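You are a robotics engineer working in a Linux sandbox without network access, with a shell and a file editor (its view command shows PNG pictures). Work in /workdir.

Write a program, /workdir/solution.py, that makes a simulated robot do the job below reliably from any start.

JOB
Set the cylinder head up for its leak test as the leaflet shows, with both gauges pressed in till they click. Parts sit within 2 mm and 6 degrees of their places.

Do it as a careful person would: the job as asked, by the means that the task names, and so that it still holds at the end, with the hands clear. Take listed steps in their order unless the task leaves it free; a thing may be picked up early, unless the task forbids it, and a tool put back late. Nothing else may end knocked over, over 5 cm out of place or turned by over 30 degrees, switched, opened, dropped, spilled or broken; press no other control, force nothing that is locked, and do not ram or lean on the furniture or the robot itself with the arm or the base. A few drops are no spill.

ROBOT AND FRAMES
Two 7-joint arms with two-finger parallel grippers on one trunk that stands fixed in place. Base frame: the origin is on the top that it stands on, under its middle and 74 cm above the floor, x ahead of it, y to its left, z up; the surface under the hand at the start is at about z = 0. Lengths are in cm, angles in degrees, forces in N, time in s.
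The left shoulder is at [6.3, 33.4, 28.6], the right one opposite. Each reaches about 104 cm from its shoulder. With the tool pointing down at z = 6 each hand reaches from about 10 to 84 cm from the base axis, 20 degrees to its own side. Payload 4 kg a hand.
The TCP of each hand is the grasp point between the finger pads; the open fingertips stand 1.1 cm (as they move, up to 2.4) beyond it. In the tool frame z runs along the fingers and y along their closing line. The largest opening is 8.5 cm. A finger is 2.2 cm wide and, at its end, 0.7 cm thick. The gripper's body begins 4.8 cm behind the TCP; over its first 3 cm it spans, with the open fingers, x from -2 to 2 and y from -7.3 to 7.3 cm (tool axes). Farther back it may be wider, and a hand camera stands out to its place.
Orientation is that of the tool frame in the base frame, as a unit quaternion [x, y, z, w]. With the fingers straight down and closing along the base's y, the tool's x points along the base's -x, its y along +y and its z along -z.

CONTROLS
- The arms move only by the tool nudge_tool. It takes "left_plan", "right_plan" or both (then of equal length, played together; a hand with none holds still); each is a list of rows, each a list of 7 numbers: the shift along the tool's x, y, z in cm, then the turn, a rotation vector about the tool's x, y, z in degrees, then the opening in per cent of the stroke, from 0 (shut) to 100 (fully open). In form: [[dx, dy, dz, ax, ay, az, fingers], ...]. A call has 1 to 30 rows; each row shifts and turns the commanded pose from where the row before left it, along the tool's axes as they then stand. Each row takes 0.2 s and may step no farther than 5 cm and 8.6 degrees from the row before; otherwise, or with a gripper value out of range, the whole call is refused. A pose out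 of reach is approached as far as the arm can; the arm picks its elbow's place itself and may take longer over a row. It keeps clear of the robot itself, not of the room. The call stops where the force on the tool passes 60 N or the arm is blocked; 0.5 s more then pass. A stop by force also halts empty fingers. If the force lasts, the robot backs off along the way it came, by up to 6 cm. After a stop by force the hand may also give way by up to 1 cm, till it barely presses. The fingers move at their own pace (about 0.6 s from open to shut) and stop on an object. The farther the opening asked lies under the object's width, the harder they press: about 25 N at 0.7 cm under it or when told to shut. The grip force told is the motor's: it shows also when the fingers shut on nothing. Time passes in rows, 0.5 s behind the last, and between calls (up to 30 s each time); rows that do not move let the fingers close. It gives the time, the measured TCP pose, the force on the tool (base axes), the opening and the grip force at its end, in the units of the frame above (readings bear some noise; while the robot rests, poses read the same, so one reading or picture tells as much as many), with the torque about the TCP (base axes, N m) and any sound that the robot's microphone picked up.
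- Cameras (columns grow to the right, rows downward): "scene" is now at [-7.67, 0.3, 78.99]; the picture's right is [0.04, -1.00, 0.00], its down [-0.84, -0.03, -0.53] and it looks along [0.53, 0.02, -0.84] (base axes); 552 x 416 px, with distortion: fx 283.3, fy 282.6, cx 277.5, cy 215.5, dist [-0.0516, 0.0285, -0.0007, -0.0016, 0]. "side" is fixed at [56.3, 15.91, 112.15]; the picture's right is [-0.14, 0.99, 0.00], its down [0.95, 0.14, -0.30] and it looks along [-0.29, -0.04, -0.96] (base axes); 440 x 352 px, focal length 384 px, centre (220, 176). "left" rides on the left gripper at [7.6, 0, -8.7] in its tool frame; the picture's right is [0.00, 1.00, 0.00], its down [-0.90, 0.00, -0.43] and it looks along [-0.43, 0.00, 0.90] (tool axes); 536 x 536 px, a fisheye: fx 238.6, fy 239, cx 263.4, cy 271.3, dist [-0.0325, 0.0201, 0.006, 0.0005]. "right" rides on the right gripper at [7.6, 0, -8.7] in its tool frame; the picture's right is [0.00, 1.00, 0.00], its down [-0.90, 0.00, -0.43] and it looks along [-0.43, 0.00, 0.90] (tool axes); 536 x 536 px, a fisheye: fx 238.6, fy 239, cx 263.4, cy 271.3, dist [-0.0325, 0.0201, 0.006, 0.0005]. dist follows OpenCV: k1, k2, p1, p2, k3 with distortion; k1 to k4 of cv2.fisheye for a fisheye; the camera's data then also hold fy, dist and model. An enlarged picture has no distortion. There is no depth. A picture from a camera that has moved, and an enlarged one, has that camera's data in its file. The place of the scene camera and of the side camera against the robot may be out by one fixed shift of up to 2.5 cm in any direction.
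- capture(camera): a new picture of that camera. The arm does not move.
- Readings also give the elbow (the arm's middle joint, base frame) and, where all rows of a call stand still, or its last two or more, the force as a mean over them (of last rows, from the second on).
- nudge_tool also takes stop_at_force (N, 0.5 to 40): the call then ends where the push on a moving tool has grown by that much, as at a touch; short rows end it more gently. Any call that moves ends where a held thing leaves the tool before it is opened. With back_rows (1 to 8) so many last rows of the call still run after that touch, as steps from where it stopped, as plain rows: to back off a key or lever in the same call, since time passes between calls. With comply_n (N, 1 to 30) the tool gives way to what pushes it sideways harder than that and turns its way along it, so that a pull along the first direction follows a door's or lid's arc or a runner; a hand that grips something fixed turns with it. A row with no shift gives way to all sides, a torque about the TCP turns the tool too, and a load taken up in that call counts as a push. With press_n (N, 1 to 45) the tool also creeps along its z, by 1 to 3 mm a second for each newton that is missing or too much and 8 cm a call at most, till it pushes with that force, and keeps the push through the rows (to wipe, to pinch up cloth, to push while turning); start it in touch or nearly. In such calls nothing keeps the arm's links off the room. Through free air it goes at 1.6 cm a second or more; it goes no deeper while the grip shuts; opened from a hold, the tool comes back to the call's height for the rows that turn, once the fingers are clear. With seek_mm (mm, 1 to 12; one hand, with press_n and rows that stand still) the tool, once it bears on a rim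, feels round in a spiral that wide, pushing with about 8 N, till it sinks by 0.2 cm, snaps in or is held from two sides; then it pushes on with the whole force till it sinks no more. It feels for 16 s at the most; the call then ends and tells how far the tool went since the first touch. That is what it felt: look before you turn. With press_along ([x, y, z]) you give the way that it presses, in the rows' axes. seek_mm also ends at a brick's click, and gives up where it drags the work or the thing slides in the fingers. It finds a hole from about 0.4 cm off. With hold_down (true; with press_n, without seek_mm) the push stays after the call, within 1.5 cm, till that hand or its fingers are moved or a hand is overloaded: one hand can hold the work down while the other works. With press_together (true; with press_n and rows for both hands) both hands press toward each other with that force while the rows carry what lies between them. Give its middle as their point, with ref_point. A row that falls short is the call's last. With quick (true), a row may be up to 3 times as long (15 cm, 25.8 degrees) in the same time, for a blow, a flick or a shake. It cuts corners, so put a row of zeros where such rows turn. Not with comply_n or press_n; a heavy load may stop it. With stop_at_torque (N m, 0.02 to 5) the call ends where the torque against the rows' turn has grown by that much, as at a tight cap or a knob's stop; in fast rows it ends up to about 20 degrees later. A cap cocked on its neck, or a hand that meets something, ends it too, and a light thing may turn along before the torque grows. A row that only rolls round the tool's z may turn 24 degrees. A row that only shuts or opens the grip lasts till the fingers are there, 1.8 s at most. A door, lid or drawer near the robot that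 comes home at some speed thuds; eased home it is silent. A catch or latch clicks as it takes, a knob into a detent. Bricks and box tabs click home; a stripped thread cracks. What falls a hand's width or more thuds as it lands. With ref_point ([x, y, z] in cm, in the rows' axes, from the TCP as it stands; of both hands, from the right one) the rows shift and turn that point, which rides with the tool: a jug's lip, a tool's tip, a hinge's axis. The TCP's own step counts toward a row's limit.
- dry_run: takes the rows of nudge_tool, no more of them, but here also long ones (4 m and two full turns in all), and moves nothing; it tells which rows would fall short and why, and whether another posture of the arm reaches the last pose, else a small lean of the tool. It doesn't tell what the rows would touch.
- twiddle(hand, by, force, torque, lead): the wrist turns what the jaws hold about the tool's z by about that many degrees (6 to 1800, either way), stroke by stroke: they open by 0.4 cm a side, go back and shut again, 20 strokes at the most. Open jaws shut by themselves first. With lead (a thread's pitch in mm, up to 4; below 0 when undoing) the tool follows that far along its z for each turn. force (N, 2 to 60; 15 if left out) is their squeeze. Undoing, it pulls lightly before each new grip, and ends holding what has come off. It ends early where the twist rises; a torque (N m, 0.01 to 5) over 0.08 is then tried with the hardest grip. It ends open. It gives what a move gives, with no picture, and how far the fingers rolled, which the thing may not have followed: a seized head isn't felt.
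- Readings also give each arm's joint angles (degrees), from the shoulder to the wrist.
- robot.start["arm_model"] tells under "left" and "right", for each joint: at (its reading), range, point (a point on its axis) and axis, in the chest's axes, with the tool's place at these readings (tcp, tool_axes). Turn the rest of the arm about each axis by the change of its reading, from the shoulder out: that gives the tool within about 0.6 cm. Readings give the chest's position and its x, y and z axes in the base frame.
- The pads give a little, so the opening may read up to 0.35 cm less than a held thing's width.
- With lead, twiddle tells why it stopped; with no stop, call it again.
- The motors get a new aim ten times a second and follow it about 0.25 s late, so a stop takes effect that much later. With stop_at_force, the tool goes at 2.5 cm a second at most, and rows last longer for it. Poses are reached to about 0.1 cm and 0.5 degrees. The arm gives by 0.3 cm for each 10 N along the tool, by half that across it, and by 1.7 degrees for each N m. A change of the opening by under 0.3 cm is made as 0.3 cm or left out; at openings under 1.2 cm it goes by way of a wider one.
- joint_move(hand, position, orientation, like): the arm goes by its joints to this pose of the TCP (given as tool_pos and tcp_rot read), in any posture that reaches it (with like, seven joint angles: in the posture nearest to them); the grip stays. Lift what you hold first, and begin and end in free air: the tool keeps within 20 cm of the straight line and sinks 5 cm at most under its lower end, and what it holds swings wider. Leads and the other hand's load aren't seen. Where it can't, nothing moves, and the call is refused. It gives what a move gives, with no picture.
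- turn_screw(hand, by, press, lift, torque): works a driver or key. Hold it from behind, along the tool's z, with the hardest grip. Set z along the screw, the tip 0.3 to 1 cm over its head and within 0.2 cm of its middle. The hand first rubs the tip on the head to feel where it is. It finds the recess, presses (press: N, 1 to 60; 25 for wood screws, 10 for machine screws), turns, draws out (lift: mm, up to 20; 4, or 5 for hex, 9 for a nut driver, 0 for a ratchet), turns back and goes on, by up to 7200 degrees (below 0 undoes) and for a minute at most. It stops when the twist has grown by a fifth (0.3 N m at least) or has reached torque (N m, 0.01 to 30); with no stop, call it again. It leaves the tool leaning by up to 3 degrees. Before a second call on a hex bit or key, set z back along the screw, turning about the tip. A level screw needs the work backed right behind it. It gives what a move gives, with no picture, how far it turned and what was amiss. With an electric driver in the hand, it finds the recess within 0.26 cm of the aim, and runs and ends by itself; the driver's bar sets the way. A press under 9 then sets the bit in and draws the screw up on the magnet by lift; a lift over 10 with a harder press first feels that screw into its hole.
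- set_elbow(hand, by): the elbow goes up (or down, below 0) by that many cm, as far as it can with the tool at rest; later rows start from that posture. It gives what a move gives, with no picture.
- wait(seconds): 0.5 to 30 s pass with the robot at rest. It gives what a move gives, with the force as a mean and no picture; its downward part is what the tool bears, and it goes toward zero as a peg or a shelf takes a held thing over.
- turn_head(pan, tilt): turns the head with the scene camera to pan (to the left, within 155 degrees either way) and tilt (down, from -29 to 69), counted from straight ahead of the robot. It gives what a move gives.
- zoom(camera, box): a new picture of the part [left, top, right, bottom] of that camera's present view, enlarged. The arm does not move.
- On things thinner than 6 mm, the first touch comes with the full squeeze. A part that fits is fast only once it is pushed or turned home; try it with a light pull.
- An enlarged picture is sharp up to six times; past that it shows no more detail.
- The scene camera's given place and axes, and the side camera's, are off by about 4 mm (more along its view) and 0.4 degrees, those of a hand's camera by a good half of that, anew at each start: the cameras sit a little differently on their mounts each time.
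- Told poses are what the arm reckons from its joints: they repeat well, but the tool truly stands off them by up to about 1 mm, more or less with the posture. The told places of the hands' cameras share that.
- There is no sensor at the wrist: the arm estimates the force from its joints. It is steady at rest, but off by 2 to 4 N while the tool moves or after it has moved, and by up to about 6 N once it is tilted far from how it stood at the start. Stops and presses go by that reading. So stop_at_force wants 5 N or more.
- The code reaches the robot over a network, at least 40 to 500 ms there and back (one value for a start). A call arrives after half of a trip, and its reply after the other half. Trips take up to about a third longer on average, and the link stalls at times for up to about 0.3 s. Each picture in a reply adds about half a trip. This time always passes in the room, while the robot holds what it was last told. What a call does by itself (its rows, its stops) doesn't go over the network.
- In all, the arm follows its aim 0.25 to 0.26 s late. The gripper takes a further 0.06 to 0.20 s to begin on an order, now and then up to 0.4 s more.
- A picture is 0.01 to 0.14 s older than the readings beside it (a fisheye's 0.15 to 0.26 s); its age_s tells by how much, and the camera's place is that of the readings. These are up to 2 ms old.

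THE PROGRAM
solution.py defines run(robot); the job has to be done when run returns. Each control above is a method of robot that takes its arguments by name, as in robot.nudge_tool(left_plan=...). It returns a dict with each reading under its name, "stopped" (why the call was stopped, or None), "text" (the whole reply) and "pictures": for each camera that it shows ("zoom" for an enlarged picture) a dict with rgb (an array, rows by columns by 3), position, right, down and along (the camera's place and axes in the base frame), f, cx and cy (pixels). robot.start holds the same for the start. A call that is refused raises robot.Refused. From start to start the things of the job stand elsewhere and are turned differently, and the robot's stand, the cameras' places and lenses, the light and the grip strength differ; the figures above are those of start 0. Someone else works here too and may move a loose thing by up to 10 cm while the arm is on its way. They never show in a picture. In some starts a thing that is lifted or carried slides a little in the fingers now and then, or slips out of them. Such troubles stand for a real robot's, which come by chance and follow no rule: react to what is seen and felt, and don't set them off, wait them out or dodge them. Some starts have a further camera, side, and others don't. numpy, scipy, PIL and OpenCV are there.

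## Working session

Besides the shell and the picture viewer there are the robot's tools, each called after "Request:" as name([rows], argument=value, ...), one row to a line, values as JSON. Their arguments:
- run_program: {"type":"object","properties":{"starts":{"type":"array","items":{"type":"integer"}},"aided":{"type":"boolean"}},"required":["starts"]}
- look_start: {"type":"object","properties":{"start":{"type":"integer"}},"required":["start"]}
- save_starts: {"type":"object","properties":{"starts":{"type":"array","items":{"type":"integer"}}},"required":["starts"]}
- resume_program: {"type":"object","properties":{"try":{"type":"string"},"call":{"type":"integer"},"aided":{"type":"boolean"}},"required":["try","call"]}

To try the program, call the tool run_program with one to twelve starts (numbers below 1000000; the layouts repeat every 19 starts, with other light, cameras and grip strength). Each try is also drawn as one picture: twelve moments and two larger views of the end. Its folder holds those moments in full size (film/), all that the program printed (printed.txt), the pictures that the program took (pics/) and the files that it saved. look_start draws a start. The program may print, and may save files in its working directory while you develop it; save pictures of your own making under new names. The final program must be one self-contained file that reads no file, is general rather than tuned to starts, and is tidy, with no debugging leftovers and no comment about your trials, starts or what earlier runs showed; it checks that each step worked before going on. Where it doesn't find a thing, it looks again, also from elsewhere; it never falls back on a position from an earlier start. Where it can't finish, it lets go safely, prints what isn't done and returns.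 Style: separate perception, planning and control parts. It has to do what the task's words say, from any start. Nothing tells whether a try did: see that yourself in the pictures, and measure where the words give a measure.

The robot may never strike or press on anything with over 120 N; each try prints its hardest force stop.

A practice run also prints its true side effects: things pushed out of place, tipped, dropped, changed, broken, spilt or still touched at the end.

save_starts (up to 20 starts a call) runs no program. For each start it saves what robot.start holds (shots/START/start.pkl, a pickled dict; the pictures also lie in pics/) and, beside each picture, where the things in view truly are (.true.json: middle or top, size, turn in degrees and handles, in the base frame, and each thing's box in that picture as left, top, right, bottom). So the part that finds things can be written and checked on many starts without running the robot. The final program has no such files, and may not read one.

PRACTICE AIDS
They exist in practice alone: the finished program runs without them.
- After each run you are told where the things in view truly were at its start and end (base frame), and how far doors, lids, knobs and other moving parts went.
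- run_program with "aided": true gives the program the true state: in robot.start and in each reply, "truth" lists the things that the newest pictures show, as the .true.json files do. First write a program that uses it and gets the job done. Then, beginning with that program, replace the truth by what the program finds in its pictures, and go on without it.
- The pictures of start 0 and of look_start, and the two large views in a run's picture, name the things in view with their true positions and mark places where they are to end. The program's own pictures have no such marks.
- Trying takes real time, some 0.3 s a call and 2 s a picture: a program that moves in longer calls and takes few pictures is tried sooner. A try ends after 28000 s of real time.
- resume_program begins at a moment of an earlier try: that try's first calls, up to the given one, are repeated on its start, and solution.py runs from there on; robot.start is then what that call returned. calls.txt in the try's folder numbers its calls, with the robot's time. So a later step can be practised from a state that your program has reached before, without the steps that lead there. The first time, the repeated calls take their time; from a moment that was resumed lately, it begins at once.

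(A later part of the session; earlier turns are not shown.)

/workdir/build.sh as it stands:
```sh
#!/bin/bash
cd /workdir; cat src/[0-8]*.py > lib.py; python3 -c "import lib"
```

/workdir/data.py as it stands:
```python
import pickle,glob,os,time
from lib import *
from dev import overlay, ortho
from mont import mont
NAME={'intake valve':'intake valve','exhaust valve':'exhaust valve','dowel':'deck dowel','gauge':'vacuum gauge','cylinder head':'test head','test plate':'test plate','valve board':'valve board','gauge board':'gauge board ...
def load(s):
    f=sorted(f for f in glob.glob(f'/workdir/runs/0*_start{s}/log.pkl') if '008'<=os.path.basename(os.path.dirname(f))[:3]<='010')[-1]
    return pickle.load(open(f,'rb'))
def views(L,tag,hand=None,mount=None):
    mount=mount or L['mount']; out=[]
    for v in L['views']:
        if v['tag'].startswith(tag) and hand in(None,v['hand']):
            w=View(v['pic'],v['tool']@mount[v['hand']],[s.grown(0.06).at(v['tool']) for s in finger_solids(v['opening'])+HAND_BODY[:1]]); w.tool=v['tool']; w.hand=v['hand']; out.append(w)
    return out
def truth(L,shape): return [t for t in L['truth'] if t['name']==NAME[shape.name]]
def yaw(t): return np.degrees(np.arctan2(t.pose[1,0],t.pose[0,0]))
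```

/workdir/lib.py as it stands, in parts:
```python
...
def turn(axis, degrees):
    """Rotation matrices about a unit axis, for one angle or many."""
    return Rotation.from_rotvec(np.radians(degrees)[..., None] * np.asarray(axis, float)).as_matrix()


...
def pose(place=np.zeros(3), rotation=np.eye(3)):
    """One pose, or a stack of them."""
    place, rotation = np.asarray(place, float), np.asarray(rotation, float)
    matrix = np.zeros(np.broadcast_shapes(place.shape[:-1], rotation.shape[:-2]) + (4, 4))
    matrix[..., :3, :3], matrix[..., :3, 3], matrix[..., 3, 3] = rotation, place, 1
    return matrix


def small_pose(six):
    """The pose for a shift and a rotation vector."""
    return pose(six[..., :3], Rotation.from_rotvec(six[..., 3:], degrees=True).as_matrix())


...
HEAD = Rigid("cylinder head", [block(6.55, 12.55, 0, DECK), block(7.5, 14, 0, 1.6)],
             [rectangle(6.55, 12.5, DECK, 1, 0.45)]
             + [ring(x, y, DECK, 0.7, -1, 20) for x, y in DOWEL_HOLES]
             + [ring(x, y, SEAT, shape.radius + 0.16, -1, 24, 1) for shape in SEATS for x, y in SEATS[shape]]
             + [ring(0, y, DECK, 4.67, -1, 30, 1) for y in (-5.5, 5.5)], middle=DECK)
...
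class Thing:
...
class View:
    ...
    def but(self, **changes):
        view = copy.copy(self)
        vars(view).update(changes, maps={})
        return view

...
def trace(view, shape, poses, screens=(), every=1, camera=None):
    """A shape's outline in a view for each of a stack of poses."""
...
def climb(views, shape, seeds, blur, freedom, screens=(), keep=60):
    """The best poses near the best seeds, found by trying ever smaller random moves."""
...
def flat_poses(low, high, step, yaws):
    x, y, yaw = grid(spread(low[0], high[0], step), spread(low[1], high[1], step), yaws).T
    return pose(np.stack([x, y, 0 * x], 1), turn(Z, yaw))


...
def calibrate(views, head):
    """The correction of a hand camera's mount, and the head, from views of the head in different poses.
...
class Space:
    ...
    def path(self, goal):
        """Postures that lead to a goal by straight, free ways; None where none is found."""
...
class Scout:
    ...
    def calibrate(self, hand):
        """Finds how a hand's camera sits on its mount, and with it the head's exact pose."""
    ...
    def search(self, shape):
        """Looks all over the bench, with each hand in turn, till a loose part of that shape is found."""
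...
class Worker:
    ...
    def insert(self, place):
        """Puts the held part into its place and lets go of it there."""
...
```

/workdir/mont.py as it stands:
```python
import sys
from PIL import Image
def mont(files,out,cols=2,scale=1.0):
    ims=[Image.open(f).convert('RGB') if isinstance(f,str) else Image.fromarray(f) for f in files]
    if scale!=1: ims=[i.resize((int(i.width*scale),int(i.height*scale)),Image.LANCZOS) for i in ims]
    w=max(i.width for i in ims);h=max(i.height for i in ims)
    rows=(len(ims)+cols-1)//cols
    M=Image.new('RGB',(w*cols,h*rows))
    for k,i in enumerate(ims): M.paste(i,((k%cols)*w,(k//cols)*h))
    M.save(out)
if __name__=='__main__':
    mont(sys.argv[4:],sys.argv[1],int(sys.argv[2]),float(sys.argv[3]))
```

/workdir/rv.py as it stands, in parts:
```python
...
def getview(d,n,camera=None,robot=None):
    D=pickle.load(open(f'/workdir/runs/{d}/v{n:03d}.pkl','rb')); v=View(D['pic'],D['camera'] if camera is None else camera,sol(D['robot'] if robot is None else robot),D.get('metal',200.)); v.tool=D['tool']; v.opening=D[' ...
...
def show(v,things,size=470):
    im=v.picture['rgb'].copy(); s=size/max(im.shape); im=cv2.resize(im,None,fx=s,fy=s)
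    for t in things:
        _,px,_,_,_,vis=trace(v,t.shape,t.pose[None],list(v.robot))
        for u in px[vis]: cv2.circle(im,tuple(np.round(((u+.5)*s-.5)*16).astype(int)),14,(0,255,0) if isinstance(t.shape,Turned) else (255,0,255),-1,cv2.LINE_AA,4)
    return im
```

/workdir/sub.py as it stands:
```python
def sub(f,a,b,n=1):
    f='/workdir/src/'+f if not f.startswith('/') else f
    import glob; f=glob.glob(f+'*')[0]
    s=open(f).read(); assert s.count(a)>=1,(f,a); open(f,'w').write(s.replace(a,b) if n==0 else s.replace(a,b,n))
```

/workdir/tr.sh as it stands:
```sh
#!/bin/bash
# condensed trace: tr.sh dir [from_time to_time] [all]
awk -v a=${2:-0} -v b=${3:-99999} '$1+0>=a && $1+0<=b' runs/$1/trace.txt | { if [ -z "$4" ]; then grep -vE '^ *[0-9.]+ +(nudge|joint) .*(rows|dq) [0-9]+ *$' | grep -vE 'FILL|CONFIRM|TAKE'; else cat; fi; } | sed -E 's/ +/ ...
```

Request:
run_program(starts=[12,1,6,190,213,307], aided=true)

```text
start 12: the program ran to its end; ended at 1771 s after 974 calls; force stops 0; side effects: none; picture: runs/021_start12/film.png
truly, at the start (base frame, cm): intake valve middle [20.9, 41.5, 4.8], turned -90.0 degrees; intake valve middle [26.9, 36.3, 4.8], turned -90.0 degrees; intake valve middle [13.6, 31.8, 0.9], turned -108.0 degrees; intake valve middle [30.4, 26.6, 3.4], turned -142.0 degrees; exhaust valve middle [24.7, 47.6, 0.8], turned 55.0 degrees; exhaust valve middle [13.7, 38.1, 0.8], turned 28.0 degrees; exhaust valve middle [26.8, 31.1, 4.8], turned -90.0 degrees; exhaust valve middle [20.8, 25.9, 4.8], turned -90.0 degrees; deck dowel middle [20.7, -18.7, 1.7], turned -93.0 degrees; deck dowel middle [22.1, -11.5, 1.3], turned 57.0 degrees; test plate middle [31.2, -29.2, 3.7], turned -93.0 degrees; vacuum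 gauge middle [20.1, -29.7, 2.7], turned -93.0 degrees; vacuum gauge middle [19.7, -37.1, 2.7], turned -93.0 degrees; gauge board middle [27.2, -29.0, 0.7], turned -93.0 degrees; valve board middle [23.9, 33.7, 1.7], turned -90.0 degrees
truly, at the end (base frame, cm): intake valve middle [24.5, 1.6, 6.0], turned -119.0 degrees; intake valve middle [24.6, -2.6, 6.0], turned -166.0 degrees; intake valve middle [24.6, 12.6, 6.0], turned -70.0 degrees; intake valve middle [24.6, 8.4, 6.0], turned 99.0 degrees; exhaust valve middle [20.4, 1.6, 6.0], turned -162.0 degrees; exhaust valve middle [20.4, 12.6, 6.0], turned 118.0 degrees; exhaust valve middle [20.4, -2.5, 6.0], turned -129.0 degrees; exhaust valve middle [20.5, 8.5, 6.0], turned 15.0 degrees; deck dowel middle [26.5, -6.4, 10.9], turned -93.0 degrees; deck dowel middle [18.5, 16.4, 10.9], turned 101.0 degrees; test plate middle [22.5, 4.9, 12.9], turned -90.0 degrees; vacuum gauge middle [22.5, -1.3, 14.1], turned -11.0 degrees; vacuum gauge middle [22.5, 11.1, 14.1], turned -124.0 degrees
Setback: the intake valve slipped out
Setback: the left arm did not arrive: stopped (left hand): the held thing left the tool; the commanded pose is now the measured one
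Setback: the intake valve slipped out
Setback: the left arm did not arrive: stopped (left hand): the held thing left the tool; the commanded pose is now the measured one
Setback: the exhaust valve slipped out
Setback: the exhaust valve slipped out
The head is set up for its leak test.

start 1: the program ran to its end; ended at 1220 s after 632 calls; force stops 0; side effects: none; picture: runs/021_start1/film.png
truly, at the start (base frame, cm): intake valve middle [23.0, 52.4, 4.8], turned -87.0 degrees; intake valve middle [29.2, 47.5, 4.8], turned -87.0 degrees; intake valve middle [23.5, 42.0, 4.8], turned -87.0 degrees; intake valve middle [33.9, 36.9, 2.6], turned 174.0 degrees; exhaust valve middle [28.9, 52.7, 4.8], turned -87.0 degrees; exhaust valve middle [23.2, 47.2, 4.8], turned -87.0 degrees; exhaust valve middle [29.5, 42.3, 4.8], turned -87.0 degrees; exhaust valve middle [18.1, 35.0, 4.4], turned 55.0 degrees; deck dowel middle [24.9, -1.6, 1.3], turned 161.0 degrees; deck dowel middle [28.0, -15.4, 1.7], turned -81.0 degrees; test plate middle [42.8, -29.1, 3.7], turned -82.0 degrees; vacuum gauge middle [29.0, -21.8, 2.7], turned -81.0 degrees; vacuum gauge middle [30.2, -29.2, 2.7], turned -81.0 degrees; test head middle [27.5, 15.0, 5.3], turned -90.0 degrees; leak test leaflet middle [56.3, 21.5, 13.3], turned -92.0 degrees; gauge board middle [35.8, -19.8, 0.7], turned -81.0 degrees
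truly, at the end (base frame, cm): intake valve middle [29.6, 18.4, 6.0], turned -177.0 degrees; intake valve middle [29.5, 11.5, 6.0], turned -159.0 degrees; intake valve middle [29.5, 7.4, 6.0], turned -133.0 degrees; intake valve middle [29.6, 22.5, 6.0], turned -108.0 degrees; exhaust valve middle [25.4, 18.5, 6.0], turned -139.0 degrees; exhaust valve middle [25.5, 11.5, 6.0], turned -127.0 degrees; exhaust valve middle [25.4, 7.4, 6.0], turned -151.0 degrees; exhaust valve middle [25.5, 22.5, 6.0], turned -34.0 degrees; deck dowel middle [23.5, 26.4, 10.9], turned -152.0 degrees; deck dowel middle [31.5, 3.6, 10.9], turned -65.0 degrees; test plate middle [27.4, 15.0, 12.9], turned -90.0 degrees; vacuum gauge middle [27.4, 8.8, 14.1], turned -48.0 degrees; vacuum gauge middle [27.4, 21.2, 14.1], turned 62.0 degrees
The head is set up for its leak test.

start 6: the program ran to its end; ended at 1776 s after 987 calls; force stops 0; side effects: none; picture: runs/021_start6/film.png
truly, at the start (base frame, cm): intake valve middle [27.2, 49.2, 4.8], turned -101.0 degrees; intake valve middle [37.3, 43.8, 2.5], turned -73.0 degrees; intake valve middle [25.2, 39.0, 4.8], turned -101.0 degrees; intake valve middle [30.6, 28.8, 3.1], turned -16.0 degrees; exhaust valve middle [37.3, 49.3, 0.8], turned -158.0 degrees; exhaust valve middle [26.2, 44.1, 4.8], turned -101.0 degrees; exhaust valve middle [34.3, 37.4, 4.4], turned 29.0 degrees; exhaust valve middle [24.2, 33.8, 4.8], turned -101.0 degrees; deck dowel middle [32.1, -36.3, 1.3], turned -93.0 degrees; deck dowel middle [34.8, -6.5, 1.3], turned -177.0 degrees; test plate middle [35.5, -21.5, 3.7], turned -90.0 degrees; vacuum gauge middle [24.5, -22.5, 2.7], turned -90.0 degrees; vacuum gauge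 middle [19.9, -33.5, 2.3], turned -127.0 degrees; test head middle [27.5, 10.0, 5.3], turned -90.0 degrees; leak test leaflet middle [55.5, 20.5, 13.3], turned -85.0 degrees; valve board middle [28.6, 40.9, 1.7], turned -101.0 degrees
truly, at the end (base frame, cm): intake valve middle [29.5, 2.4, 6.0], turned 172.0 degrees; intake valve middle [29.6, 6.5, 6.0], turned 18.0 degrees; intake valve middle [29.5, 17.6, 6.0], turned -106.0 degrees; intake valve middle [29.5, 13.5, 6.0], turned 99.0 degrees; exhaust valve middle [25.5, 17.6, 6.0], turned -39.0 degrees; exhaust valve middle [25.5, 6.6, 6.0], turned 168.0 degrees; exhaust valve middle [25.4, 13.4, 6.0], turned -88.0 degrees; exhaust valve middle [25.5, 2.4, 6.0], turned -107.0 degrees; deck dowel middle [23.5, 21.4, 10.9], turned 18.0 degrees; deck dowel middle [31.5, -1.4, 10.9], turned -162.0 degrees; test plate middle [27.5, 10.0, 12.9], turned -90.0 degrees; vacuum gauge middle [27.5, 3.8, 14.1], turned -79.0 degrees; vacuum gauge middle [27.5, 16.2, 14.1], turned 23.0 degrees
Setback: the left arm did not arrive: stopped (left hand): the held thing left the tool; the commanded pose is now the measured one
Setback: the intake valve slipped out
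Setback: the intake valve slipped out
The head is set up for its leak test.

start 190: the program ran to its end; ended at 1915 s after 1149 calls; force stops 0; side effects: none; picture: runs/021_start190/film.png
truly, at the start (base frame, cm): intake valve middle [26.7, 40.7, 0.9], turned -180.0 degrees; intake valve middle [37.0, 36.6, 4.8], turned -90.0 degrees; intake valve middle [25.3, 32.0, 0.9], turned -135.0 degrees; intake valve middle [35.4, 21.7, 2.5], turned -110.0 degrees; exhaust valve middle [37.0, 41.8, 4.8], turned -90.0 degrees; exhaust valve middle [31.0, 36.6, 4.8], turned -90.0 degrees; exhaust valve middle [42.5, 33.4, 0.8], turned 175.0 degrees; exhaust valve middle [31.0, 26.2, 4.8], turned -90.0 degrees; deck dowel middle [29.1, -22.8, 1.7], turned -45.0 degrees; deck dowel middle [35.1, -11.7, 1.3], turned 124.0 degrees; test plate middle [47.0, -23.4, 3.6], turned -168.0 degrees; vacuum gauge middle [29.4, -29.4, 2.7], turned -87.0 degrees; vacuum gauge middle [25.2, -41.3, 2.3], turned -4.0 degrees; test head middle [32.5, 5.0, 5.3], turned -90.0 degrees; leak test leaflet middle [60.3, 10.2, 13.3], turned -92.0 degrees; valve board middle [34.0, 34.0, 1.7], turned -90.0 degrees
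truly, at the end (base frame, cm): 
Setback: the dowel slipped out
Setback: the dowel slipped out
Setback: the test plate slipped out
Setback: the gauge slipped out
Setback: the gauge slipped out
The head is set up for its leak test.

start 213: the program ran to its end; ended at 2591 s after 1636 calls; force stops 0; side effects: none; picture: runs/021_start213/film.png
truly, at the start (base frame, cm): intake valve middle [20.2, 35.3, 0.9], turned 179.0 degrees; intake valve middle [30.6, 31.4, 4.8], turned -95.0 degrees; intake valve middle [24.2, 26.7, 4.8], turned -95.0 degrees; intake valve middle [29.7, 21.0, 4.8], turned -95.0 degrees; exhaust valve middle [31.1, 36.5, 4.8], turned -95.0 degrees; exhaust valve middle [24.6, 31.9, 4.8], turned -95.0 degrees; exhaust valve middle [30.2, 26.2, 4.8], turned -95.0 degrees; exhaust valve middle [19.3, 19.9, 0.8], turned 27.0 degrees; deck dowel middle [21.9, -23.9, 1.7], turned -88.0 degrees; deck dowel middle [22.1, -28.4, 1.7], turned -88.0 degrees; test plate middle [41.2, -34.5, 3.5], turned 103.0 degrees; vacuum gauge middle [22.2, -34.9, 2.7], turned -88.0 degrees; vacuum gauge middle [22.4, -42.4, 2.7], turned -88.0 degrees; test head middle [27.5, 0.0, 5.3], turned -90.0 degrees; leak test leaflet middle [55.0, 7.4, 13.3], turned -94.0 degrees; valve board middle [27.4, 29.0, 1.7], turned -95.0 degrees
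truly, at the end (base frame, cm): intake valve middle [20.2, 35.3, 0.9], turned 179.0 degrees; intake valve middle [30.6, 31.4, 4.8], turned -95.0 degrees; intake valve middle [24.2, 26.7, 4.8], turned -95.0 degrees; intake valve middle [29.7, 21.0, 4.8], turned -95.0 degrees; exhaust valve middle [31.1, 36.5, 4.8], turned -95.0 degrees; exhaust valve middle [24.6, 31.9, 4.8], turned -95.0 degrees; exhaust valve middle [30.2, 26.2, 4.8], turned -95.0 degrees; exhaust valve middle [19.3, 19.9, 0.8], turned 27.0 degrees; deck dowel middle [31.5, -11.4, 10.9], turned 163.0 degrees; deck dowel middle [24.9, 17.2, 0.6], turned -144.0 degrees; test plate middle [41.2, -34.5, 3.5], turned 103.0 degrees; vacuum gauge middle [22.2, -34.9, 2.7], turned -88.0 degrees; vacuum gauge middle [22.4, -42.4, 2.7], turned -88.0 degrees; test head middle [27.5, 0.0, 5.3], turned -90.0 degrees; gauge board middle [29.2, -33.7, 0.7], turned -88.0 degrees; leak test leaflet middle [55.0, 7.4, 13.3], turned -94.0 degrees
Setback: the dowel slipped out
Setback: the dowel slipped out
DEV STOP

start 307: the program ran to its end; ended at 172 s after 77 calls; force stops 0; side effects: none; picture: runs/021_start307/film.png
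truly, at the start (base frame, cm): intake valve middle [21.6, 44.7, 4.4], turned 168.0 degrees; intake valve middle [16.8, 25.9, 0.9], turned -4.0 degrees; intake valve middle [21.0, 31.4, 4.8], turned -90.0 degrees; intake valve middle [27.0, 26.2, 4.8], turned -90.0 degrees; exhaust valve middle [27.0, 41.8, 4.8], turned -90.0 degrees; exhaust valve middle [21.0, 36.6, 4.8], turned -90.0 degrees; exhaust valve middle [27.0, 31.4, 4.8], turned -90.0 degrees; exhaust valve middle [21.0, 26.2, 4.8], turned -90.0 degrees; deck dowel middle [19.7, -18.6, 1.7], turned -97.0 degrees; deck dowel middle [19.1, -23.1, 1.7], turned -97.0 degrees; test plate middle [29.8, -37.2, 3.7], turned 71.0 degrees; vacuum gauge middle [18.3, -29.5, 2.7], turned -97.0 degrees; vacuum gauge middle [17.4, -37.0, 2.7], turned -97.0 degrees; leak test leaflet middle [50.6, 9.6, 13.3], turned -85.0 degrees; test head middle [22.5, 5.0, 5.3], turned -90.0 degrees; gauge board middle [25.4, -29.4, 0.7], turned -97.0 degrees
truly, at the end (base frame, cm): intake valve middle [21.6, 44.7, 4.4], turned 168.0 degrees; intake valve middle [16.8, 25.9, 0.9], turned -4.0 degrees; intake valve middle [21.0, 31.4, 4.8], turned -90.0 degrees; intake valve middle [27.0, 26.2, 4.8], turned -90.0 degrees; exhaust valve middle [27.0, 41.8, 4.8], turned -90.0 degrees; exhaust valve middle [21.0, 36.6, 4.8], turned -90.0 degrees; exhaust valve middle [27.0, 31.4, 4.8], turned -90.0 degrees; exhaust valve middle [21.0, 26.2, 4.8], turned -90.0 degrees; deck dowel middle [19.7, -18.6, 1.7], turned -97.0 degrees; deck dowel middle [19.1, -23.1, 1.7], turned -97.0 degrees; test plate middle [29.8, -37.2, 3.7], turned 71.0 degrees; vacuum gauge middle [18.3, -29.5, 2.7], turned -97.0 degrees; vacuum gauge middle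 [17.4, -37.0, 2.7], turned -97.0 degrees; test head middle [22.5, 5.0, 5.3], turned -90.0 degrees; leak test leaflet middle [50.6, 9.6, 13.3], turned -85.0 degrees; valve board middle [24.0, 34.0, 1.7], turned -90.0 degrees
Setback: the head does not show clearly
Setback: the head does not show clearly
Setback: the head does not show clearly
DEV STOP
```

```bash
cd /workdir; W=190 ./tr.sh 021_start307 0 800; python3 - <<'E'
from rv import *
from mont import mont
ims=[]
import glob
n=len(glob.glob('runs/021_start307/v*.pkl')); print(n)
for k in range(1,min(n,8)+1):
    v=getview('021_start307',k); ims.append(show(v,[],400))
mont(ims,'tmp/a.png',4,1)
E
```

```text
 0.0 cwd /workdir/runs/021_start307
 55.9 fixture cylinder head 0.89 [21.87 4.5 10.6] t2
 55.9 fixture board 0.55 [23.43 33.71 3.4] t2
 55.9 fixture gauge board 0.70 [25.83 -29.59 1.4] t2
 55.9 fixture leaflet 0.87 [50.32 9.44 0.] t1
 119.8 calibrate v 1r 2l 3l 4r 5r 6r 7r [0.04 -0.04 -0.23] [0.1 0. -0.] 0.35 [22.35 5.02 10.6]
 119.8 !! TROUBLE the head does not show clearly
 146.1 calibrate v 8r 9r 10r 11r [-0.11 -0.13 -0.17] [0.2 -0.1 -0.1] 0.26 [22.08 4.92 10.6]
 146.1 !! TROUBLE the head does not show clearly
 171.2 calibrate v 12r 13r 14r 15r [-0.1 -0.12 -0.18] [0.2 -0.1 -0.1] 0.26 [22.08 4.94 10.6]
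 171.2 !! TROUBLE the head does not show clearly
 171.2 DEV STOP
15
```

View /workdir/tmp/a.png

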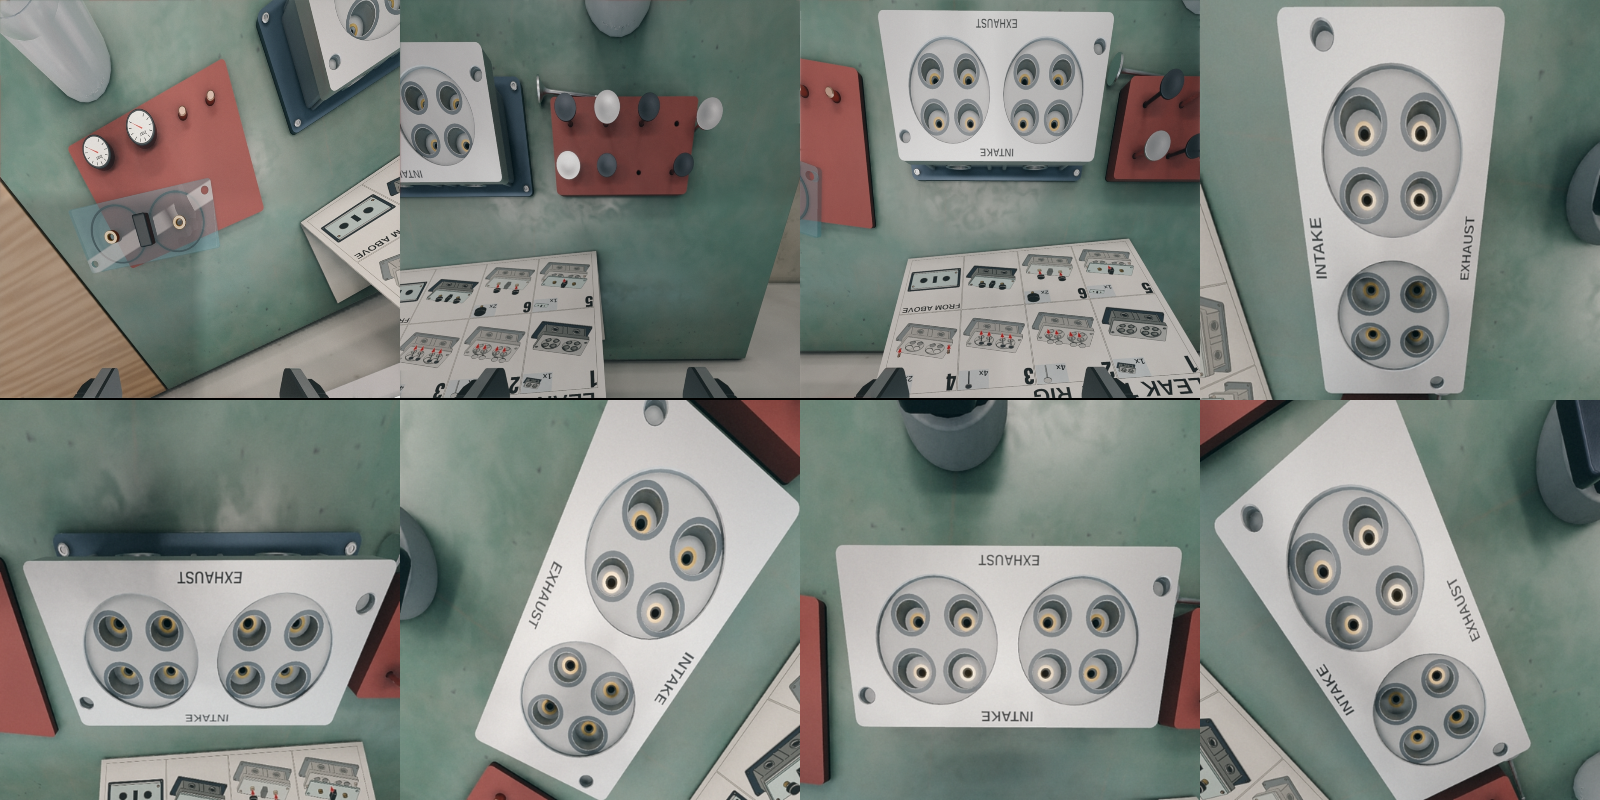

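```bash
cd /workdir; cat src/30_vision.py; grep -h calibrate runs/0[12]*/trace.txt | awk '{$1="";print}' | sed -E 's/v( [0-9]+[lr])+//' | sort | uniq | head -90 | cut -c1-100 | awk 'NR%2==0'
```

```text
# =============================================================================
# Perception: pictures, and fitting outlines to them
# =============================================================================

def camera_pose(picture):
    u, _, v = np.linalg.svd(np.stack([picture["right"], picture["down"], picture["along"]], 1))
    return pose(picture["position"], u @ v)


def zoom_boxes(lens, camera, points, tiles):
    """Boxes in a fisheye picture whose enlargements together just show these points."""
    local = carry(inverse(camera), points)
    flat = np.clip(local[:, :2] / np.maximum(local[:, 2:], 0.5), (-1.0, -1.3), (1.0, 0.9))
    middle, half = (flat.min(0) + flat.max(0)) / 2, max(np.ptp(flat, axis=0).max() / 2 / tiles, 0.19)
    for tile in grid(np.arange(tiles), np.arange(tiles)):
        window = middle + half * (1.85 * (tile - (tiles - 1) / 2) + grid([-1, 0, 1], [-1, 0, 1]).reshape(3, 3, 2))
        radius = norm(window)[..., None] + 1e-9
        pixels = window / radius * np.arctan(radius) * lens["f"] + (lens["cx"], lens["cy"])
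        box = [pixels[0, :, 0].max(), pixels[:, 0, 1].max(), pixels[2, :, 0].min(), pixels[:, 2, 1].min()]
        yield [int(value) for value in np.clip(np.round(box), 0, lens["rgb"].shape[0])]


def stitch(pictures):
    """One picture out of overlapping enlargements that were taken from the same place."""
    if len(pictures) == 1:
        return pictures[0]
    f = np.mean([p["f"] for p in pictures])
    lows = np.array([-np.array([p["cx"], p["cy"]]) / p["f"] for p in pictures])
    highs = lows + [np.array(p["rgb"].shape[1::-1]) / p["f"] for p in pictures]
    centre = -f * np.sort(lows, 0)[int(len(pictures) ** 0.5) - 1]
    size = (f * np.sort(highs, 0)[-int(len(pictures) ** 0.5)] + centre).astype(int)
    total = 0
    for p, low in zip(pictures, lows):
        weight = np.outer(*[np.bartlett(n) + 1e-3 for n in p["rgb"].shape[:2]])[..., None]
        warp = np.c_[f / p["f"] * np.eye(2), f * low + centre + (f / p["f"] - 1) / 2]
        total = total + cv2.warpAffine(np.dstack([p["rgb"] * weight, weight]), warp, tuple(size.tolist()),
                                       borderMode=cv2.BORDER_REPLICATE)
    return dict(pictures[0], rgb=np.round(total[..., :3] / total[..., 3:]).astype(np.uint8),
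                f=f, cx=centre[0], cy=centre[1])


def sample(image, pixels):
    """The image's values at pixels (N x M x 2), zero outside it."""
    pixels = np.clip(pixels, -9, 9999).astype(np.float32)
    return np.concatenate([cv2.remap(image, pixels[i:i + 30000], None, cv2.INTER_LINEAR)
                           for i in range(0, len(pixels), 30000)])


class View:
    """An enlarged picture, with its camera's pose, the solids of the robot in it and the colour of bare metal."""

    def __init__(self, picture, camera, robot=(), metal=200.0):
        self.picture, self.camera, self.metal, self.f = picture, camera, metal, picture["f"]
        self.centre = np.array([picture["cx"], picture["cy"]]) - 0.5
        self.rgb = cv2.GaussianBlur(picture["rgb"].astype(np.float32), (0, 0), 0.7)
        self.robot = [solid for solid in robot if self.may_show(solid)]
        self.attention, self.maps = 1.0, {}

    def but(self, **changes):
        view = copy.copy(self)
        vars(view).update(changes, maps={})
        return view

    def may_show(self, solid):
        middle, half = solid.bounds()
        local, size = carry(inverse(self.camera), middle), np.array(self.rgb.shape[1::-1])
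        spans = np.degrees(np.arctan(norm(size) / 2 / self.f) + np.arcsin(min(norm(half) / norm(local), 1)))
        return angle(local, np.r_[size / 2 - self.centre, self.f]) < 1.2 * spans or norm(local) < norm(half)

    def moved(self, move):
        """The same picture as taken from a slightly different pose of the hand."""
        return self.but(camera=move @ self.camera, robot=[solid.at(move) for solid in self.robot])

    def reddened(self):
        """The same view with red as white and all else dark."""
        red, green = self.rgb[..., :1], self.rgb[..., 1:2]
        grey = 128 + 120 * np.tanh(10 * (red - green) / (red + green + 20))
        return self.but(rgb=cv2.GaussianBlur(np.repeat(grey, 3, 2), (0, 0), 0.7))

    def without(self, things):
        """The same view, with the grain blind to the edges that these things explain."""
        attention = np.ones(self.rgb.shape[:2], np.uint8)
        for thing in things:
            for solid in thing.solids():
                if thing.shape is LEAFLET or isinstance(solid, Cylinder):
                    patches = [solid.grown(0.1).skin(1.0)]
                else:
                    patches = [carry(solid.where, np.linspace(a, b, 9)) for a, b in solid.edges()]
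                for patch in patches:
                    patch = patch[carry(inverse(self.camera), patch)[:, 2] > 3]
                    if len(patch):
                        hull = cv2.convexHull(self.project(patch).round().astype(np.int32))
                        cv2.fillConvexPoly(attention, hull, 0)
                        cv2.polylines(attention, [hull], True, 0, 25 if thing.shape is LEAFLET else 7)
        return self.but(attention=attention[..., None])

    def pixels(self, local):
        """Where points given in the camera's frame are in the picture."""
        return local[..., :2] / np.maximum(local[..., 2:], 0.1) * self.f + self.centre

    def project(self, points):
        return self.pixels(carry(inverse(self.camera), points))

    def inside(self, pixels, border=3):
        half = np.array(self.rgb.shape[1::-1]) / 2
        return largest(np.abs(pixels - half) - half) < -border

    def scale(self, point):
        """Pixels to the cm at a point."""
        return self.f / max(carry(inverse(self.camera), point)[2], 1.0)

    def colours(self, points, screens=()):
        """The colours of those points that show."""
        pixels = self.project(points)
        shown = self.inside(pixels) & ~hidden(points, self.camera[:3, 3], self.robot + list(screens))
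        return sample(self.rgb, pixels[None])[0, shown]

    def grain(self, pixels, blur):
        """How clearly the edges within `blur` pixels run one way, as a vector at twice their angle, and their amount."""
        if not self.maps:
            image = np.log(self.rgb + 25)
            gx, gy = (cv2.Sobel(image, cv2.CV_32F, i, 1 - i, scale=1 / 8) for i in (1, 0))
            xx, yy, xy = dot(gx, gx) / 3, dot(gy, gy) / 3, dot(gx, gy) / 3
            floor = max(6 * np.median((xx + yy)[::4, ::4]), 0.012 ** 2)
            self.maps[0] = np.dstack([xx - yy, 2 * xy, xx + yy]) / (xx + yy + 8 * floor)[..., None] * self.attention
        sigma = 2 ** (np.clip(round(2 * np.log2(blur)), 0, 9).item() / 2)
        shrink = max(1, int(sigma / 1.4))
        if sigma not in self.maps:
            smooth = cv2.resize(self.maps[0], None, fx=1 / shrink, fy=1 / shrink, interpolation=cv2.INTER_AREA)
            smooth = cv2.GaussianBlur(smooth, (0, 0), sigma / shrink)
            self.maps[sigma] = smooth / (smooth[..., 2:] + 0.03 + 0.15 / sigma)
        return sample(self.maps[sigma], (pixels + 0.5) / shrink - 0.5)

    def edges(self, pixels, normals, polarity, reach):
        """The offset along each normal to the likeliest edge within reach, and that edge's weight."""
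        offsets = np.arange(-np.ceil(reach) - 2, np.ceil(reach) + 2.5)
        line_ = pixels[:, None] + offsets[:, None] * normals[:, None]
        along = normals[:, None, ::-1] * (1, -1)
        left, centre, right = (sample(self.rgb, line_ + k * along) for k in (-2, 0, 2))
        profile = (left + centre + right) / 3
        step = profile[:, 2:] - profile[:, :-2]
        strength = (norm(step) - 0.6 * norm(right - left)[:, 1:-1]) / (profile[:, 1:-1].sum(-1) + 75) * 3 ** 0.5
        strength = np.where(step.sum(-1) * polarity[:, None] < 0, 0, strength)
        before, here, after = strength[:, :-2], strength[:, 1:-1], strength[:, 2:]
        offsets = offsets[2:-2] + 0.5 * (before - after) / np.minimum(before - 2 * here + after, -1e-6)
        weight = np.where((here >= before) & (here > after) & (here > 0.025), here / (np.abs(here) + 0.05), 0)
        best = np.argmax(weight * np.exp(-1.5 * (offsets / reach) ** 2), 1)[:, None]
        return np.take_along_axis(offsets, best, 1)[:, 0], np.take_along_axis(weight, best, 1)[:, 0]


def trace(view, shape, poses, screens=(), every=1, camera=None):
    """A shape's outline in a view for each of a stack of poses."""
    camera = view.camera if camera is None else camera
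    points, tangents, polarity, group, visible = shape.outline(carry(inverse(poses), camera[None, :3, 3]), every)
    to_camera = inverse(camera) @ poses
    pixels = view.pixels(carry(to_camera, points))
    along = view.pixels(carry(to_camera, points + 0.01 * tangents)) - pixels
    visible = visible & view.inside(pixels)
    if len(screens):
        visible &= ~hidden(carry(poses, points), camera[:3, 3], screens)
    return points, pixels, unit(along[..., ::-1] * (1, -1)), polarity, group, visible


def rough_scores(views, shape, poses, blur, screens=(), every=3):
    """How well the outline at each pose runs along the pictures' edges, to within `blur` cm."""
    scores, middle = [], carry(poses, shape.middle[None]).mean((0, 1))
    for chunk in np.array_split(poses, 1 + len(poses) // 1500):
        total = seen = 0
        for view in views:
            _, pixels, normals, _, group, visible = trace(view, shape, chunk, screens, every)
            grain, (nx, ny) = view.grain(pixels, blur * view.scale(middle)), np.moveaxis(normals, -1, 0)
            members = (group[:, None] == shape.groups).astype(float)
            total = total + (visible * (grain[..., 0] * (nx * nx - ny * ny) + grain[..., 1] * 2 * nx * ny)) @ members
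            seen = seen + visible @ members
        spare = 0.1 * len(views) * members.sum(0) + 1e-6
        overall = total.sum(1) / (seen + spare).sum(1)
        scores.append((overall + ((total + spare * overall[:, None]) / (seen + spare)).min(1)) / 2)
    return np.concatenate(scores)


def distinct(shape, poses, scores, apart, count):
    """The best poses, none of which lies within `apart` cm of a better one."""
    order = np.argsort(-scores)
    marks = carry(poses[order], np.array([shape.middle, 0 * Z] if isinstance(shape, Turned) else 5 * np.eye(3)))
    free, chosen = np.ones(len(order), bool), []
    while free.any() and len(chosen) < count:
        best = np.argmax(free)
        chosen.append(order[best])
        free &= norm(marks - marks[best]).max(1) > apart
    return poses[chosen], scores[chosen]


def about_middle(shape, six):
    """A small move of a shape, in its own axes and about its middle."""
    return pose(shape.middle) @ small_pose(six) @ pose(-shape.middle)


def climb(views, shape, seeds, blur, freedom, screens=(), keep=60):
    """The best poses near the best seeds, found by trying ever smaller random moves."""
    random = np.random.default_rng(0)
    poses = seeds[np.argsort(-rough_scores(views, shape, seeds, blur, (), 5))[:100 * keep]]
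    poses, _ = distinct(shape, poses, rough_scores(views, shape, poses, blur, screens), 3 * blur, keep)
    for share in (1.0, 0.7, 0.45, 0.3):
        moves = random.normal(size=(40 * len(poses), 6)) * freedom * share
        moves[::40] = 0
        tried = np.repeat(poses, 40, 0) @ about_middle(shape, moves)
        scores = rough_scores(views, shape, tried, blur * share, screens).reshape(-1, 40)
        poses = tried.reshape(-1, 40, 4, 4)[np.arange(len(scores)), scores.argmax(1)]
        poses, scores = distinct(shape, poses, scores.max(1), 3 * blur, max(3, int(keep * share)))
    return poses


def match(view, shape, where, screens, reach, camera=None):
    """The visible outline points that have an edge within `reach` cm, with where it is."""
    points, pixels, normals, polarity, group, visible = trace(
        view, shape, where[None], view.robot + list(screens), camera=camera)
    visible, scale = visible[0], view.scale(carry(where, shape.middle))
    points, pixels, normals, group = points[0, visible], pixels[0, visible], normals[0, visible], group[visible]
    offsets = weights = np.zeros(0)
    if visible.any():
        offsets, weights = view.edges(pixels, normals, polarity[visible], max(2.0, reach * scale))
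    return points, pixels + offsets[:, None] * normals, normals, weights, offsets / scale, group, scale


def align(arrange, sightings, doubt, reaches):
    """Finds the small corrections that lay outlines on the pictures' edges.

    sightings: (view, shape, screens); arrange(x): (camera pose, shape pose) for each of them;
    doubt: how far each correction may be expected to go.
    """
    x = np.zeros(len(doubt))
    for reach in reaches:
        matches = [match(view, shape, where, screens, reach, camera)
                   for (view, shape, screens), (camera, where) in zip(sightings, arrange(x))]
        weights = np.concatenate([m[3] for m in matches])

        def misfit(x):
            return np.concatenate([
                np.sum((view.pixels(carry(inverse(camera) @ where, m[0])) - m[1]) * m[2], -1) / m[6]
                for (view, _, _), (camera, where), m in zip(sightings, arrange(x), matches)])

        error, start = misfit(x), x.copy()
        slope = np.stack([(misfit(x + 1e-3 * step) - error) * 1e3 for step in np.eye(len(x))], 1)
        for width in (1.0, 0.6, 0.4, 0.3, 0.3):
            now = error + slope @ (x - start)
            trust = weights / (1 + (now / (width * reach)) ** 2) / (2 * max(reach, 0.1)) ** 2
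            x = x - np.linalg.solve(slope.T * trust @ slope + np.diag(1 / doubt ** 2),
                                    slope.T @ (trust * now) + x / doubt ** 2)
    return x


def support(views, shape, where, screens=(), within=0.1):
    """The share of the visible outline that lies on edges, judged mostly by its worst group."""
    found = [match(view, shape, where, screens, within) for view in views]
    hits = np.concatenate([(m[3] > 0) & (np.abs(m[4]) < max(within, 1 / m[6])) for m in found])
    group = np.concatenate([m[5] for m in found])
    spare = 4 + 6 * len(views)
    overall = hits.sum() / (len(hits) + spare)
    shares = [(hits[group == g].sum() + spare * overall) / (np.sum(group == g) + spare) for g in shape.groups]
    return (overall + np.min(shares)) / 2


def fit(views, shape, guess, doubt, screens=(), reaches=(0.4, 0.25, 0.15, 0.1), about=None):
    """The thing of that shape that fits the pictures best near a guessed pose.

    The doubt is a shift and a turn in the frame `about`, or else at the shape's middle in its own axes.
    """
    about = guess @ pose(shape.middle) if about is None else about
    rest = inverse(about) @ guess

    def arrange(x):
        where = about @ small_pose(x) @ rest
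        return [(view.camera, where) for view in views]

    x = align(arrange, [(view, shape, screens) for view in views], np.asarray(doubt, float), reaches)
    where = arrange(x)[0][1]
    return Thing(shape, where, support(views, shape, where, screens, max(reaches[-1], 0.06)))
 calibrate  [ 0.02 0.02 -0.03] [-0. 0. 0.1] 0.84 [27.56 0. 10.59]
 calibrate  [ 0.02 0.02 -0.17] [0.1 0.1 0. ] 0.84 [22.59 4.92 10.59]
 calibrate  [ 0.03 0.15 -0.5 ] [0.1 0. 0. ] 0.84 [22.45 4.98 10.58]
 calibrate  [ 0.04 -0.03 0.03] [ 0. 0.1 -0. ] 0.79 [32.43 4.83 10.57]
 calibrate  [ 0.05 0.26 -0.04] [-0.2 0.1 0. ] 0.83 [22.52 4.93 10.58]
 calibrate  [ 0.06 0.28 -0.03] [-0.2 0.1 0. ] 0.85 [22.55 4.94 10.58]
 calibrate  [ 0.07 0.14 -0.19] [-0.1 0.1 0. ] 0.85 [27.52 9.92 10.58]
 calibrate  [ 0.08 0.14 -0.2 ] [0. 0.1 0. ] 0.86 [32.52 4.97 10.58]
 calibrate  [ 0.11 0.08 -0.34] [0.1 0.1 0.1] 0.86 [27.51 9.97 10.58]
 calibrate  [ 0.12 0.09 -0.36] [0.1 0.1 0.1] 0.86 [27.5 9.98 10.58]
 calibrate  [ 0.16 -0.02 -0.16] [0. 0.2 0.1] 0.82 [32.44 4.99 10.59]
 calibrate  [ 0.16 -0.1 -0.27] [0.2 0.1 0.1] 0.86 [27.45 14.95 10.58]
 calibrate  [ 0.19 0.08 -0.09] [0.1 0.2 0.1] 0.87 [22.51 4.99 10.58]
 calibrate  [ 0.2 0.08 -0.07] [0.1 0.2 0.1] 0.84 [22.52 5. 10.58]
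 calibrate  [-0. -0.06 0.26] [-0. -0.1 -0.1] 0.92 [27.49 0.03 10.58]
 calibrate  [-0.01 0.14 -0.03] [-0.1 0. 0. ] 0.83 [32.55 5. 10.59]
 calibrate  [-0.02 0.14 -0.07] [-0.1 0. 0. ] 0.82 [32.55 5. 10.59]
 calibrate  [-0.05 0.21 -0.38] [ 0. -0.1 -0. ] 0.84 [32.48 5.04 10.58]
 calibrate  [-0.06 0.22 -0.38] [-0. -0.1 -0. ] 0.85 [32.49 5.04 10.58]
 calibrate  [-0.08 0.15 -0.12] [-0.1 -0. 0. ] 0.90 [32.57 4.96 10.58]
 calibrate  [-0.09 0.04 -0.25] [ 0.1 -0.1 -0. ] 0.81 [27.48 -0.05 10.58]
 calibrate  [-0.1 0.1 0.41] [-0.2 -0. -0. ] 0.75 [22.57 5.02 10.6 ]
 calibrate  [-0.12 0.2 -0.09] [-0. -0.1 -0. ] 0.90 [27.54 14.93 10.58]
 calibrate  [-0.13 0.19 -0.09] [-0. -0.1 -0.1] 0.88 [27.55 14.94 10.58]
 calibrate  [-0.14 0.19 -0.1 ] [-0. -0.1 -0.1] 0.89 [27.54 14.93 10.58]
 calibrate  [-0.15 0.06 0.37] [-0. -0.1 -0. ] 0.85 [32.46 4.95 10.59]
 calibrate  [-0.34 0.02 0.11] [ 0. -0.3 -0.1] 0.83 [32.55 4.99 10.58]
 calibrate  [0. 0. 0.03] [ 0.1 0.1 -0. ] 0.87 [27.62 9.96 10.59]
 calibrate  [0.02 0.29 0.18] [-0.3 0.1 0. ] 0.80 [32.43 4.91 10.59]
 calibrate  [0.11 0.07 0.04] [-0. 0.1 0.1] 0.81 [32.6 4.96 10.59]
```

```bash
cd /workdir; export OMP_NUM_THREADS=1; python3 - <<'E'
from sub import sub
sub('40','''    doubt, results = np.array([0.2, 0.2, 0.2, 0.3, 0.3, 0.3, 0.5, 0.5, 0.03, 0.05, 0.05, 1.0]), []
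    for guess in head.pose @ pose(rotation=turn(Z, [0, 180])):
''','''    doubt, results = np.array([0.2, 0.2, 0.2, 0.3, 0.3, 0.3, 0.5, 0.5, 0.03, 0.05, 0.05, 1.0]), []
    seeds = head.pose @ flat_poses((-2, -2), (2, 2), 0.3, (-3, -1.5, 0, 1.5, 3))
    near = climb(views, HEAD, seeds, 0.35, (0.3, 0.3, 0, 0, 0, 1), keep=5)[0]
    for guess in near @ pose(rotation=turn(Z, [0, 180])):
''')
E
./build.sh
cat > tmp/t41.py <<'E'
import sys,re; sys.path.insert(0,'/workdir')
from rv import *
rnd=np.random.default_rng(int(sys.argv[1]))
for d in sys.argv[2:]:
    d=d.split('/')[-1]
    for line in open(f'runs/{d}/trace.txt'):
        m=re.search(r'calibrate v((?: \d+[lr])+) .*\] (\d\.\d\d) \[(.*)\]',line)
        if not m: continue
        ns=[int(x[:-1]) for x in m[1].split()][-4:]
        if ns[-1]>12: continue
        views=[getview(d,n) for n in ns]
        if len({v.hand for v in views})>1: views=views[1:]
        mid=np.array(m[3].split(),float); true=np.array([round((mid[0]-2.5)/5)*5+2.5,round(mid[1]/5)*5,0]); out=[]
        for k in range(3):
            err=small_pose(rnd.normal(size=6)*(0.2,0.2,0.25,0.2,0.2,0.2)*(k>0))
            vs=[v.but(camera=v.camera@err) for v in views]
            t=time.time(); fix,seen=calibrate(vs,Thing(HEAD,pose(true+rnd.normal(size=3)*(0.7,0.7,0),turn(Z,rnd.normal()+180*rnd.integers(2)))))
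            out.append('%.2f %s %.0f'%(seen.score,(seen.middle-true)[:2],seen.pose[0,0]))
        print(d,m[2],'|',' | '.join(out),'t%.1f'%(time.time()-t),flush=True)
E
python3 tmp/t41.py 0 runs/021_* > tmp/o1 & python3 tmp/t41.py 1 runs/020_* runs/019_* > tmp/o2; wait; cat tmp/o1 tmp/o2
```

```text
021_start1 0.89 | 0.88 [ 0.04 -0.07] 1 | 0.86 [ 0.03 -0.08] 1 | 0.87 [ 0.03 -0.07] 1 t0.6
021_start1 0.85 | 0.85 [-0.06 -0.06] 1 | 0.85 [-0.06 -0.05] 1 | 0.88 [-0.07 -0.06] 1 t0.7
021_start12 0.84 | 0.84 [ 0.02 -0.  ] 1 | 0.85 [0.02 0.  ] 1 | 0.83 [ 0.02 -0.  ] 1 t0.6
021_start12 0.85 | 0.85 [ 0.05 -0.06] 1 | 0.86 [ 0.05 -0.06] 1 | 0.86 [ 0.05 -0.05] 1 t0.7
021_start190 0.85 | 0.85 [-0.04 -0.04] 1 | 0.87 [-0.05 -0.04] 1 | 0.87 [-0.04 -0.05] 1 t0.7
021_start190 0.82 | 0.82 [-0.06 -0.01] 1 | 0.83 [-0.05 -0.  ] 1 | 0.81 [-0.06 -0.01] 1 t0.6
021_start213 0.85 | 0.85 [ 0.08 -0.04] 1 | 0.83 [ 0.08 -0.04] 1 | 0.83 [ 0.09 -0.03] 1 t0.7
021_start307 0.35 | 0.84 [ 0.06 -0.09] 1 | 0.85 [ 0.07 -0.09] 1 | 0.84 [ 0.07 -0.09] 1 t0.7
021_start307 0.26 | 0.84 [ 0.1  -0.06] 1 | 0.85 [ 0.1  -0.06] 1 | 0.84 [ 0.09 -0.07] 1 t0.7
021_start6 0.86 | 0.86 [ 0.01 -0.03] 1 | 0.84 [ 0.01 -0.03] 1 | 0.86 [ 0.01 -0.03] 1 t0.6
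021_start6 0.86 | 0.85 [-0.01 -0.05] 1 | 0.86 [-0.02 -0.05] 1 | 0.88 [-0.01 -0.06] 1 t0.7
020_start11 0.85 | 0.85 [ 0.01 -0.13] 1 | 0.84 [ 0.01 -0.13] 1 | 0.84 [ 0.02 -0.13] 1 t0.7
020_start11 0.84 | 0.84 [ 0.1  -0.08] 1 | 0.84 [ 0.09 -0.08] 1 | 0.82 [ 0.09 -0.08] 1 t0.7
020_start12 0.87 | 0.87 [ 0.01 -0.01] 1 | 0.87 [ 0.02 -0.01] 1 | 0.86 [ 0.01 -0.01] 1 t0.6
020_start12 0.86 | 0.86 [ 0.06 -0.08] 1 | 0.84 [ 0.05 -0.07] 1 | 0.84 [ 0.06 -0.08] 1 t0.6
020_start15 0.84 | 0.84 [-0.02  0.04] 1 | 0.80 [-0.02  0.04] 1 | 0.82 [-0.02  0.04] 1 t0.7
020_start15 0.79 | 0.79 [-0.07 -0.17] 1 | 0.79 [-0.07 -0.17] 1 | 0.79 [-0.06 -0.17] 1 t0.7
020_start16 0.88 | 0.88 [ 0.05 -0.09] 1 | 0.81 [ 0.05 -0.08] 1 | 0.87 [ 0.04 -0.09] 1 t0.7
020_start16 0.79 | 0.79 [-0.08 -0.1 ] 1 | 0.77 [-0.09 -0.1 ] 1 | 0.85 [-0.07 -0.1 ] 1 t0.7
020_start17 0.84 | 0.85 [-0.05 -0.02] 1 | 0.81 [-0.06 -0.03] 1 | 0.81 [-0.06 -0.02] 1 t0.7
020_start17 0.75 | 0.75 [-0.06  0.11] 1 | 0.74 [-0.06  0.11] 1 | 0.75 [-0.05  0.11] 1 t0.7
020_start18 0.76 | 0.76 [ 0.03 -0.09] 1 | 0.76 [ 0.02 -0.1 ] 1 | 0.68 [ 0.03 -0.09] 1 t0.7
020_start18 0.85 | 0.85 [-0.02 -0.15] 1 | 0.84 [-0.02 -0.15] 1 | 0.89 [-0.01 -0.14] 1 t0.6
019_start10 0.83 | 0.83 [0.07 0.05] 1 | 0.85 [0.07 0.04] 1 | 0.84 [0.06 0.05] 1 t0.7
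019_start10 0.81 | 0.82 [ 0.01 -0.05] 1 | 0.82 [ 0.   -0.06] 1 | 0.81 [ 0.01 -0.06] 1 t0.6
019_start11 0.85 | 0.85 [ 0.01 -0.15] 1 | 0.85 [ 0.01 -0.14] 1 | 0.83 [ 0.01 -0.15] 1 t0.6
019_start11 0.85 | 0.84 [ 0.08 -0.06] 1 | 0.83 [ 0.08 -0.06] 1 | 0.87 [ 0.08 -0.06] 1 t0.7
019_start12 0.85 | 0.85 [0.02 0.01] 1 | 0.85 [0.02 0.  ] 1 | 0.52 [ 0.26 -0.28] 1 t0.7
019_start12 0.83 | 0.84 [ 0.02 -0.07] 1 | 0.85 [ 0.02 -0.07] 1 | 0.84 [ 0.03 -0.07] 1 t0.6
019_start13 0.80 | 0.80 [ 0.04 -0.04] 1 | 0.83 [ 0.04 -0.04] 1 | 0.76 [ 0.03 -0.04] 1 t0.6
019_start13 0.81 | 0.81 [-0.02 -0.05] 1 | 0.78 [-0.02 -0.05] 1 | 0.81 [-0.02 -0.05] 1 t0.7
019_start14 0.86 | 0.86 [ 0.02 -0.03] 1 | 0.88 [ 0.03 -0.03] 1 | 0.87 [ 0.02 -0.03] 1 t0.7
019_start14 0.90 | 0.90 [ 0.07 -0.04] 1 | 0.91 [ 0.06 -0.04] 1 | 0.88 [ 0.07 -0.04] 1 t0.7
019_start15 0.85 | 0.85 [-0.01  0.04] 1 | 0.84 [-0.01  0.04] 1 | 0.82 [-0.01  0.04] 1 t0.7
019_start15 0.79 | 0.79 [-0.03 -0.15] 1 | 0.80 [-0.03 -0.15] 1 | 0.79 [-0.03 -0.15] 1 t0.7
```

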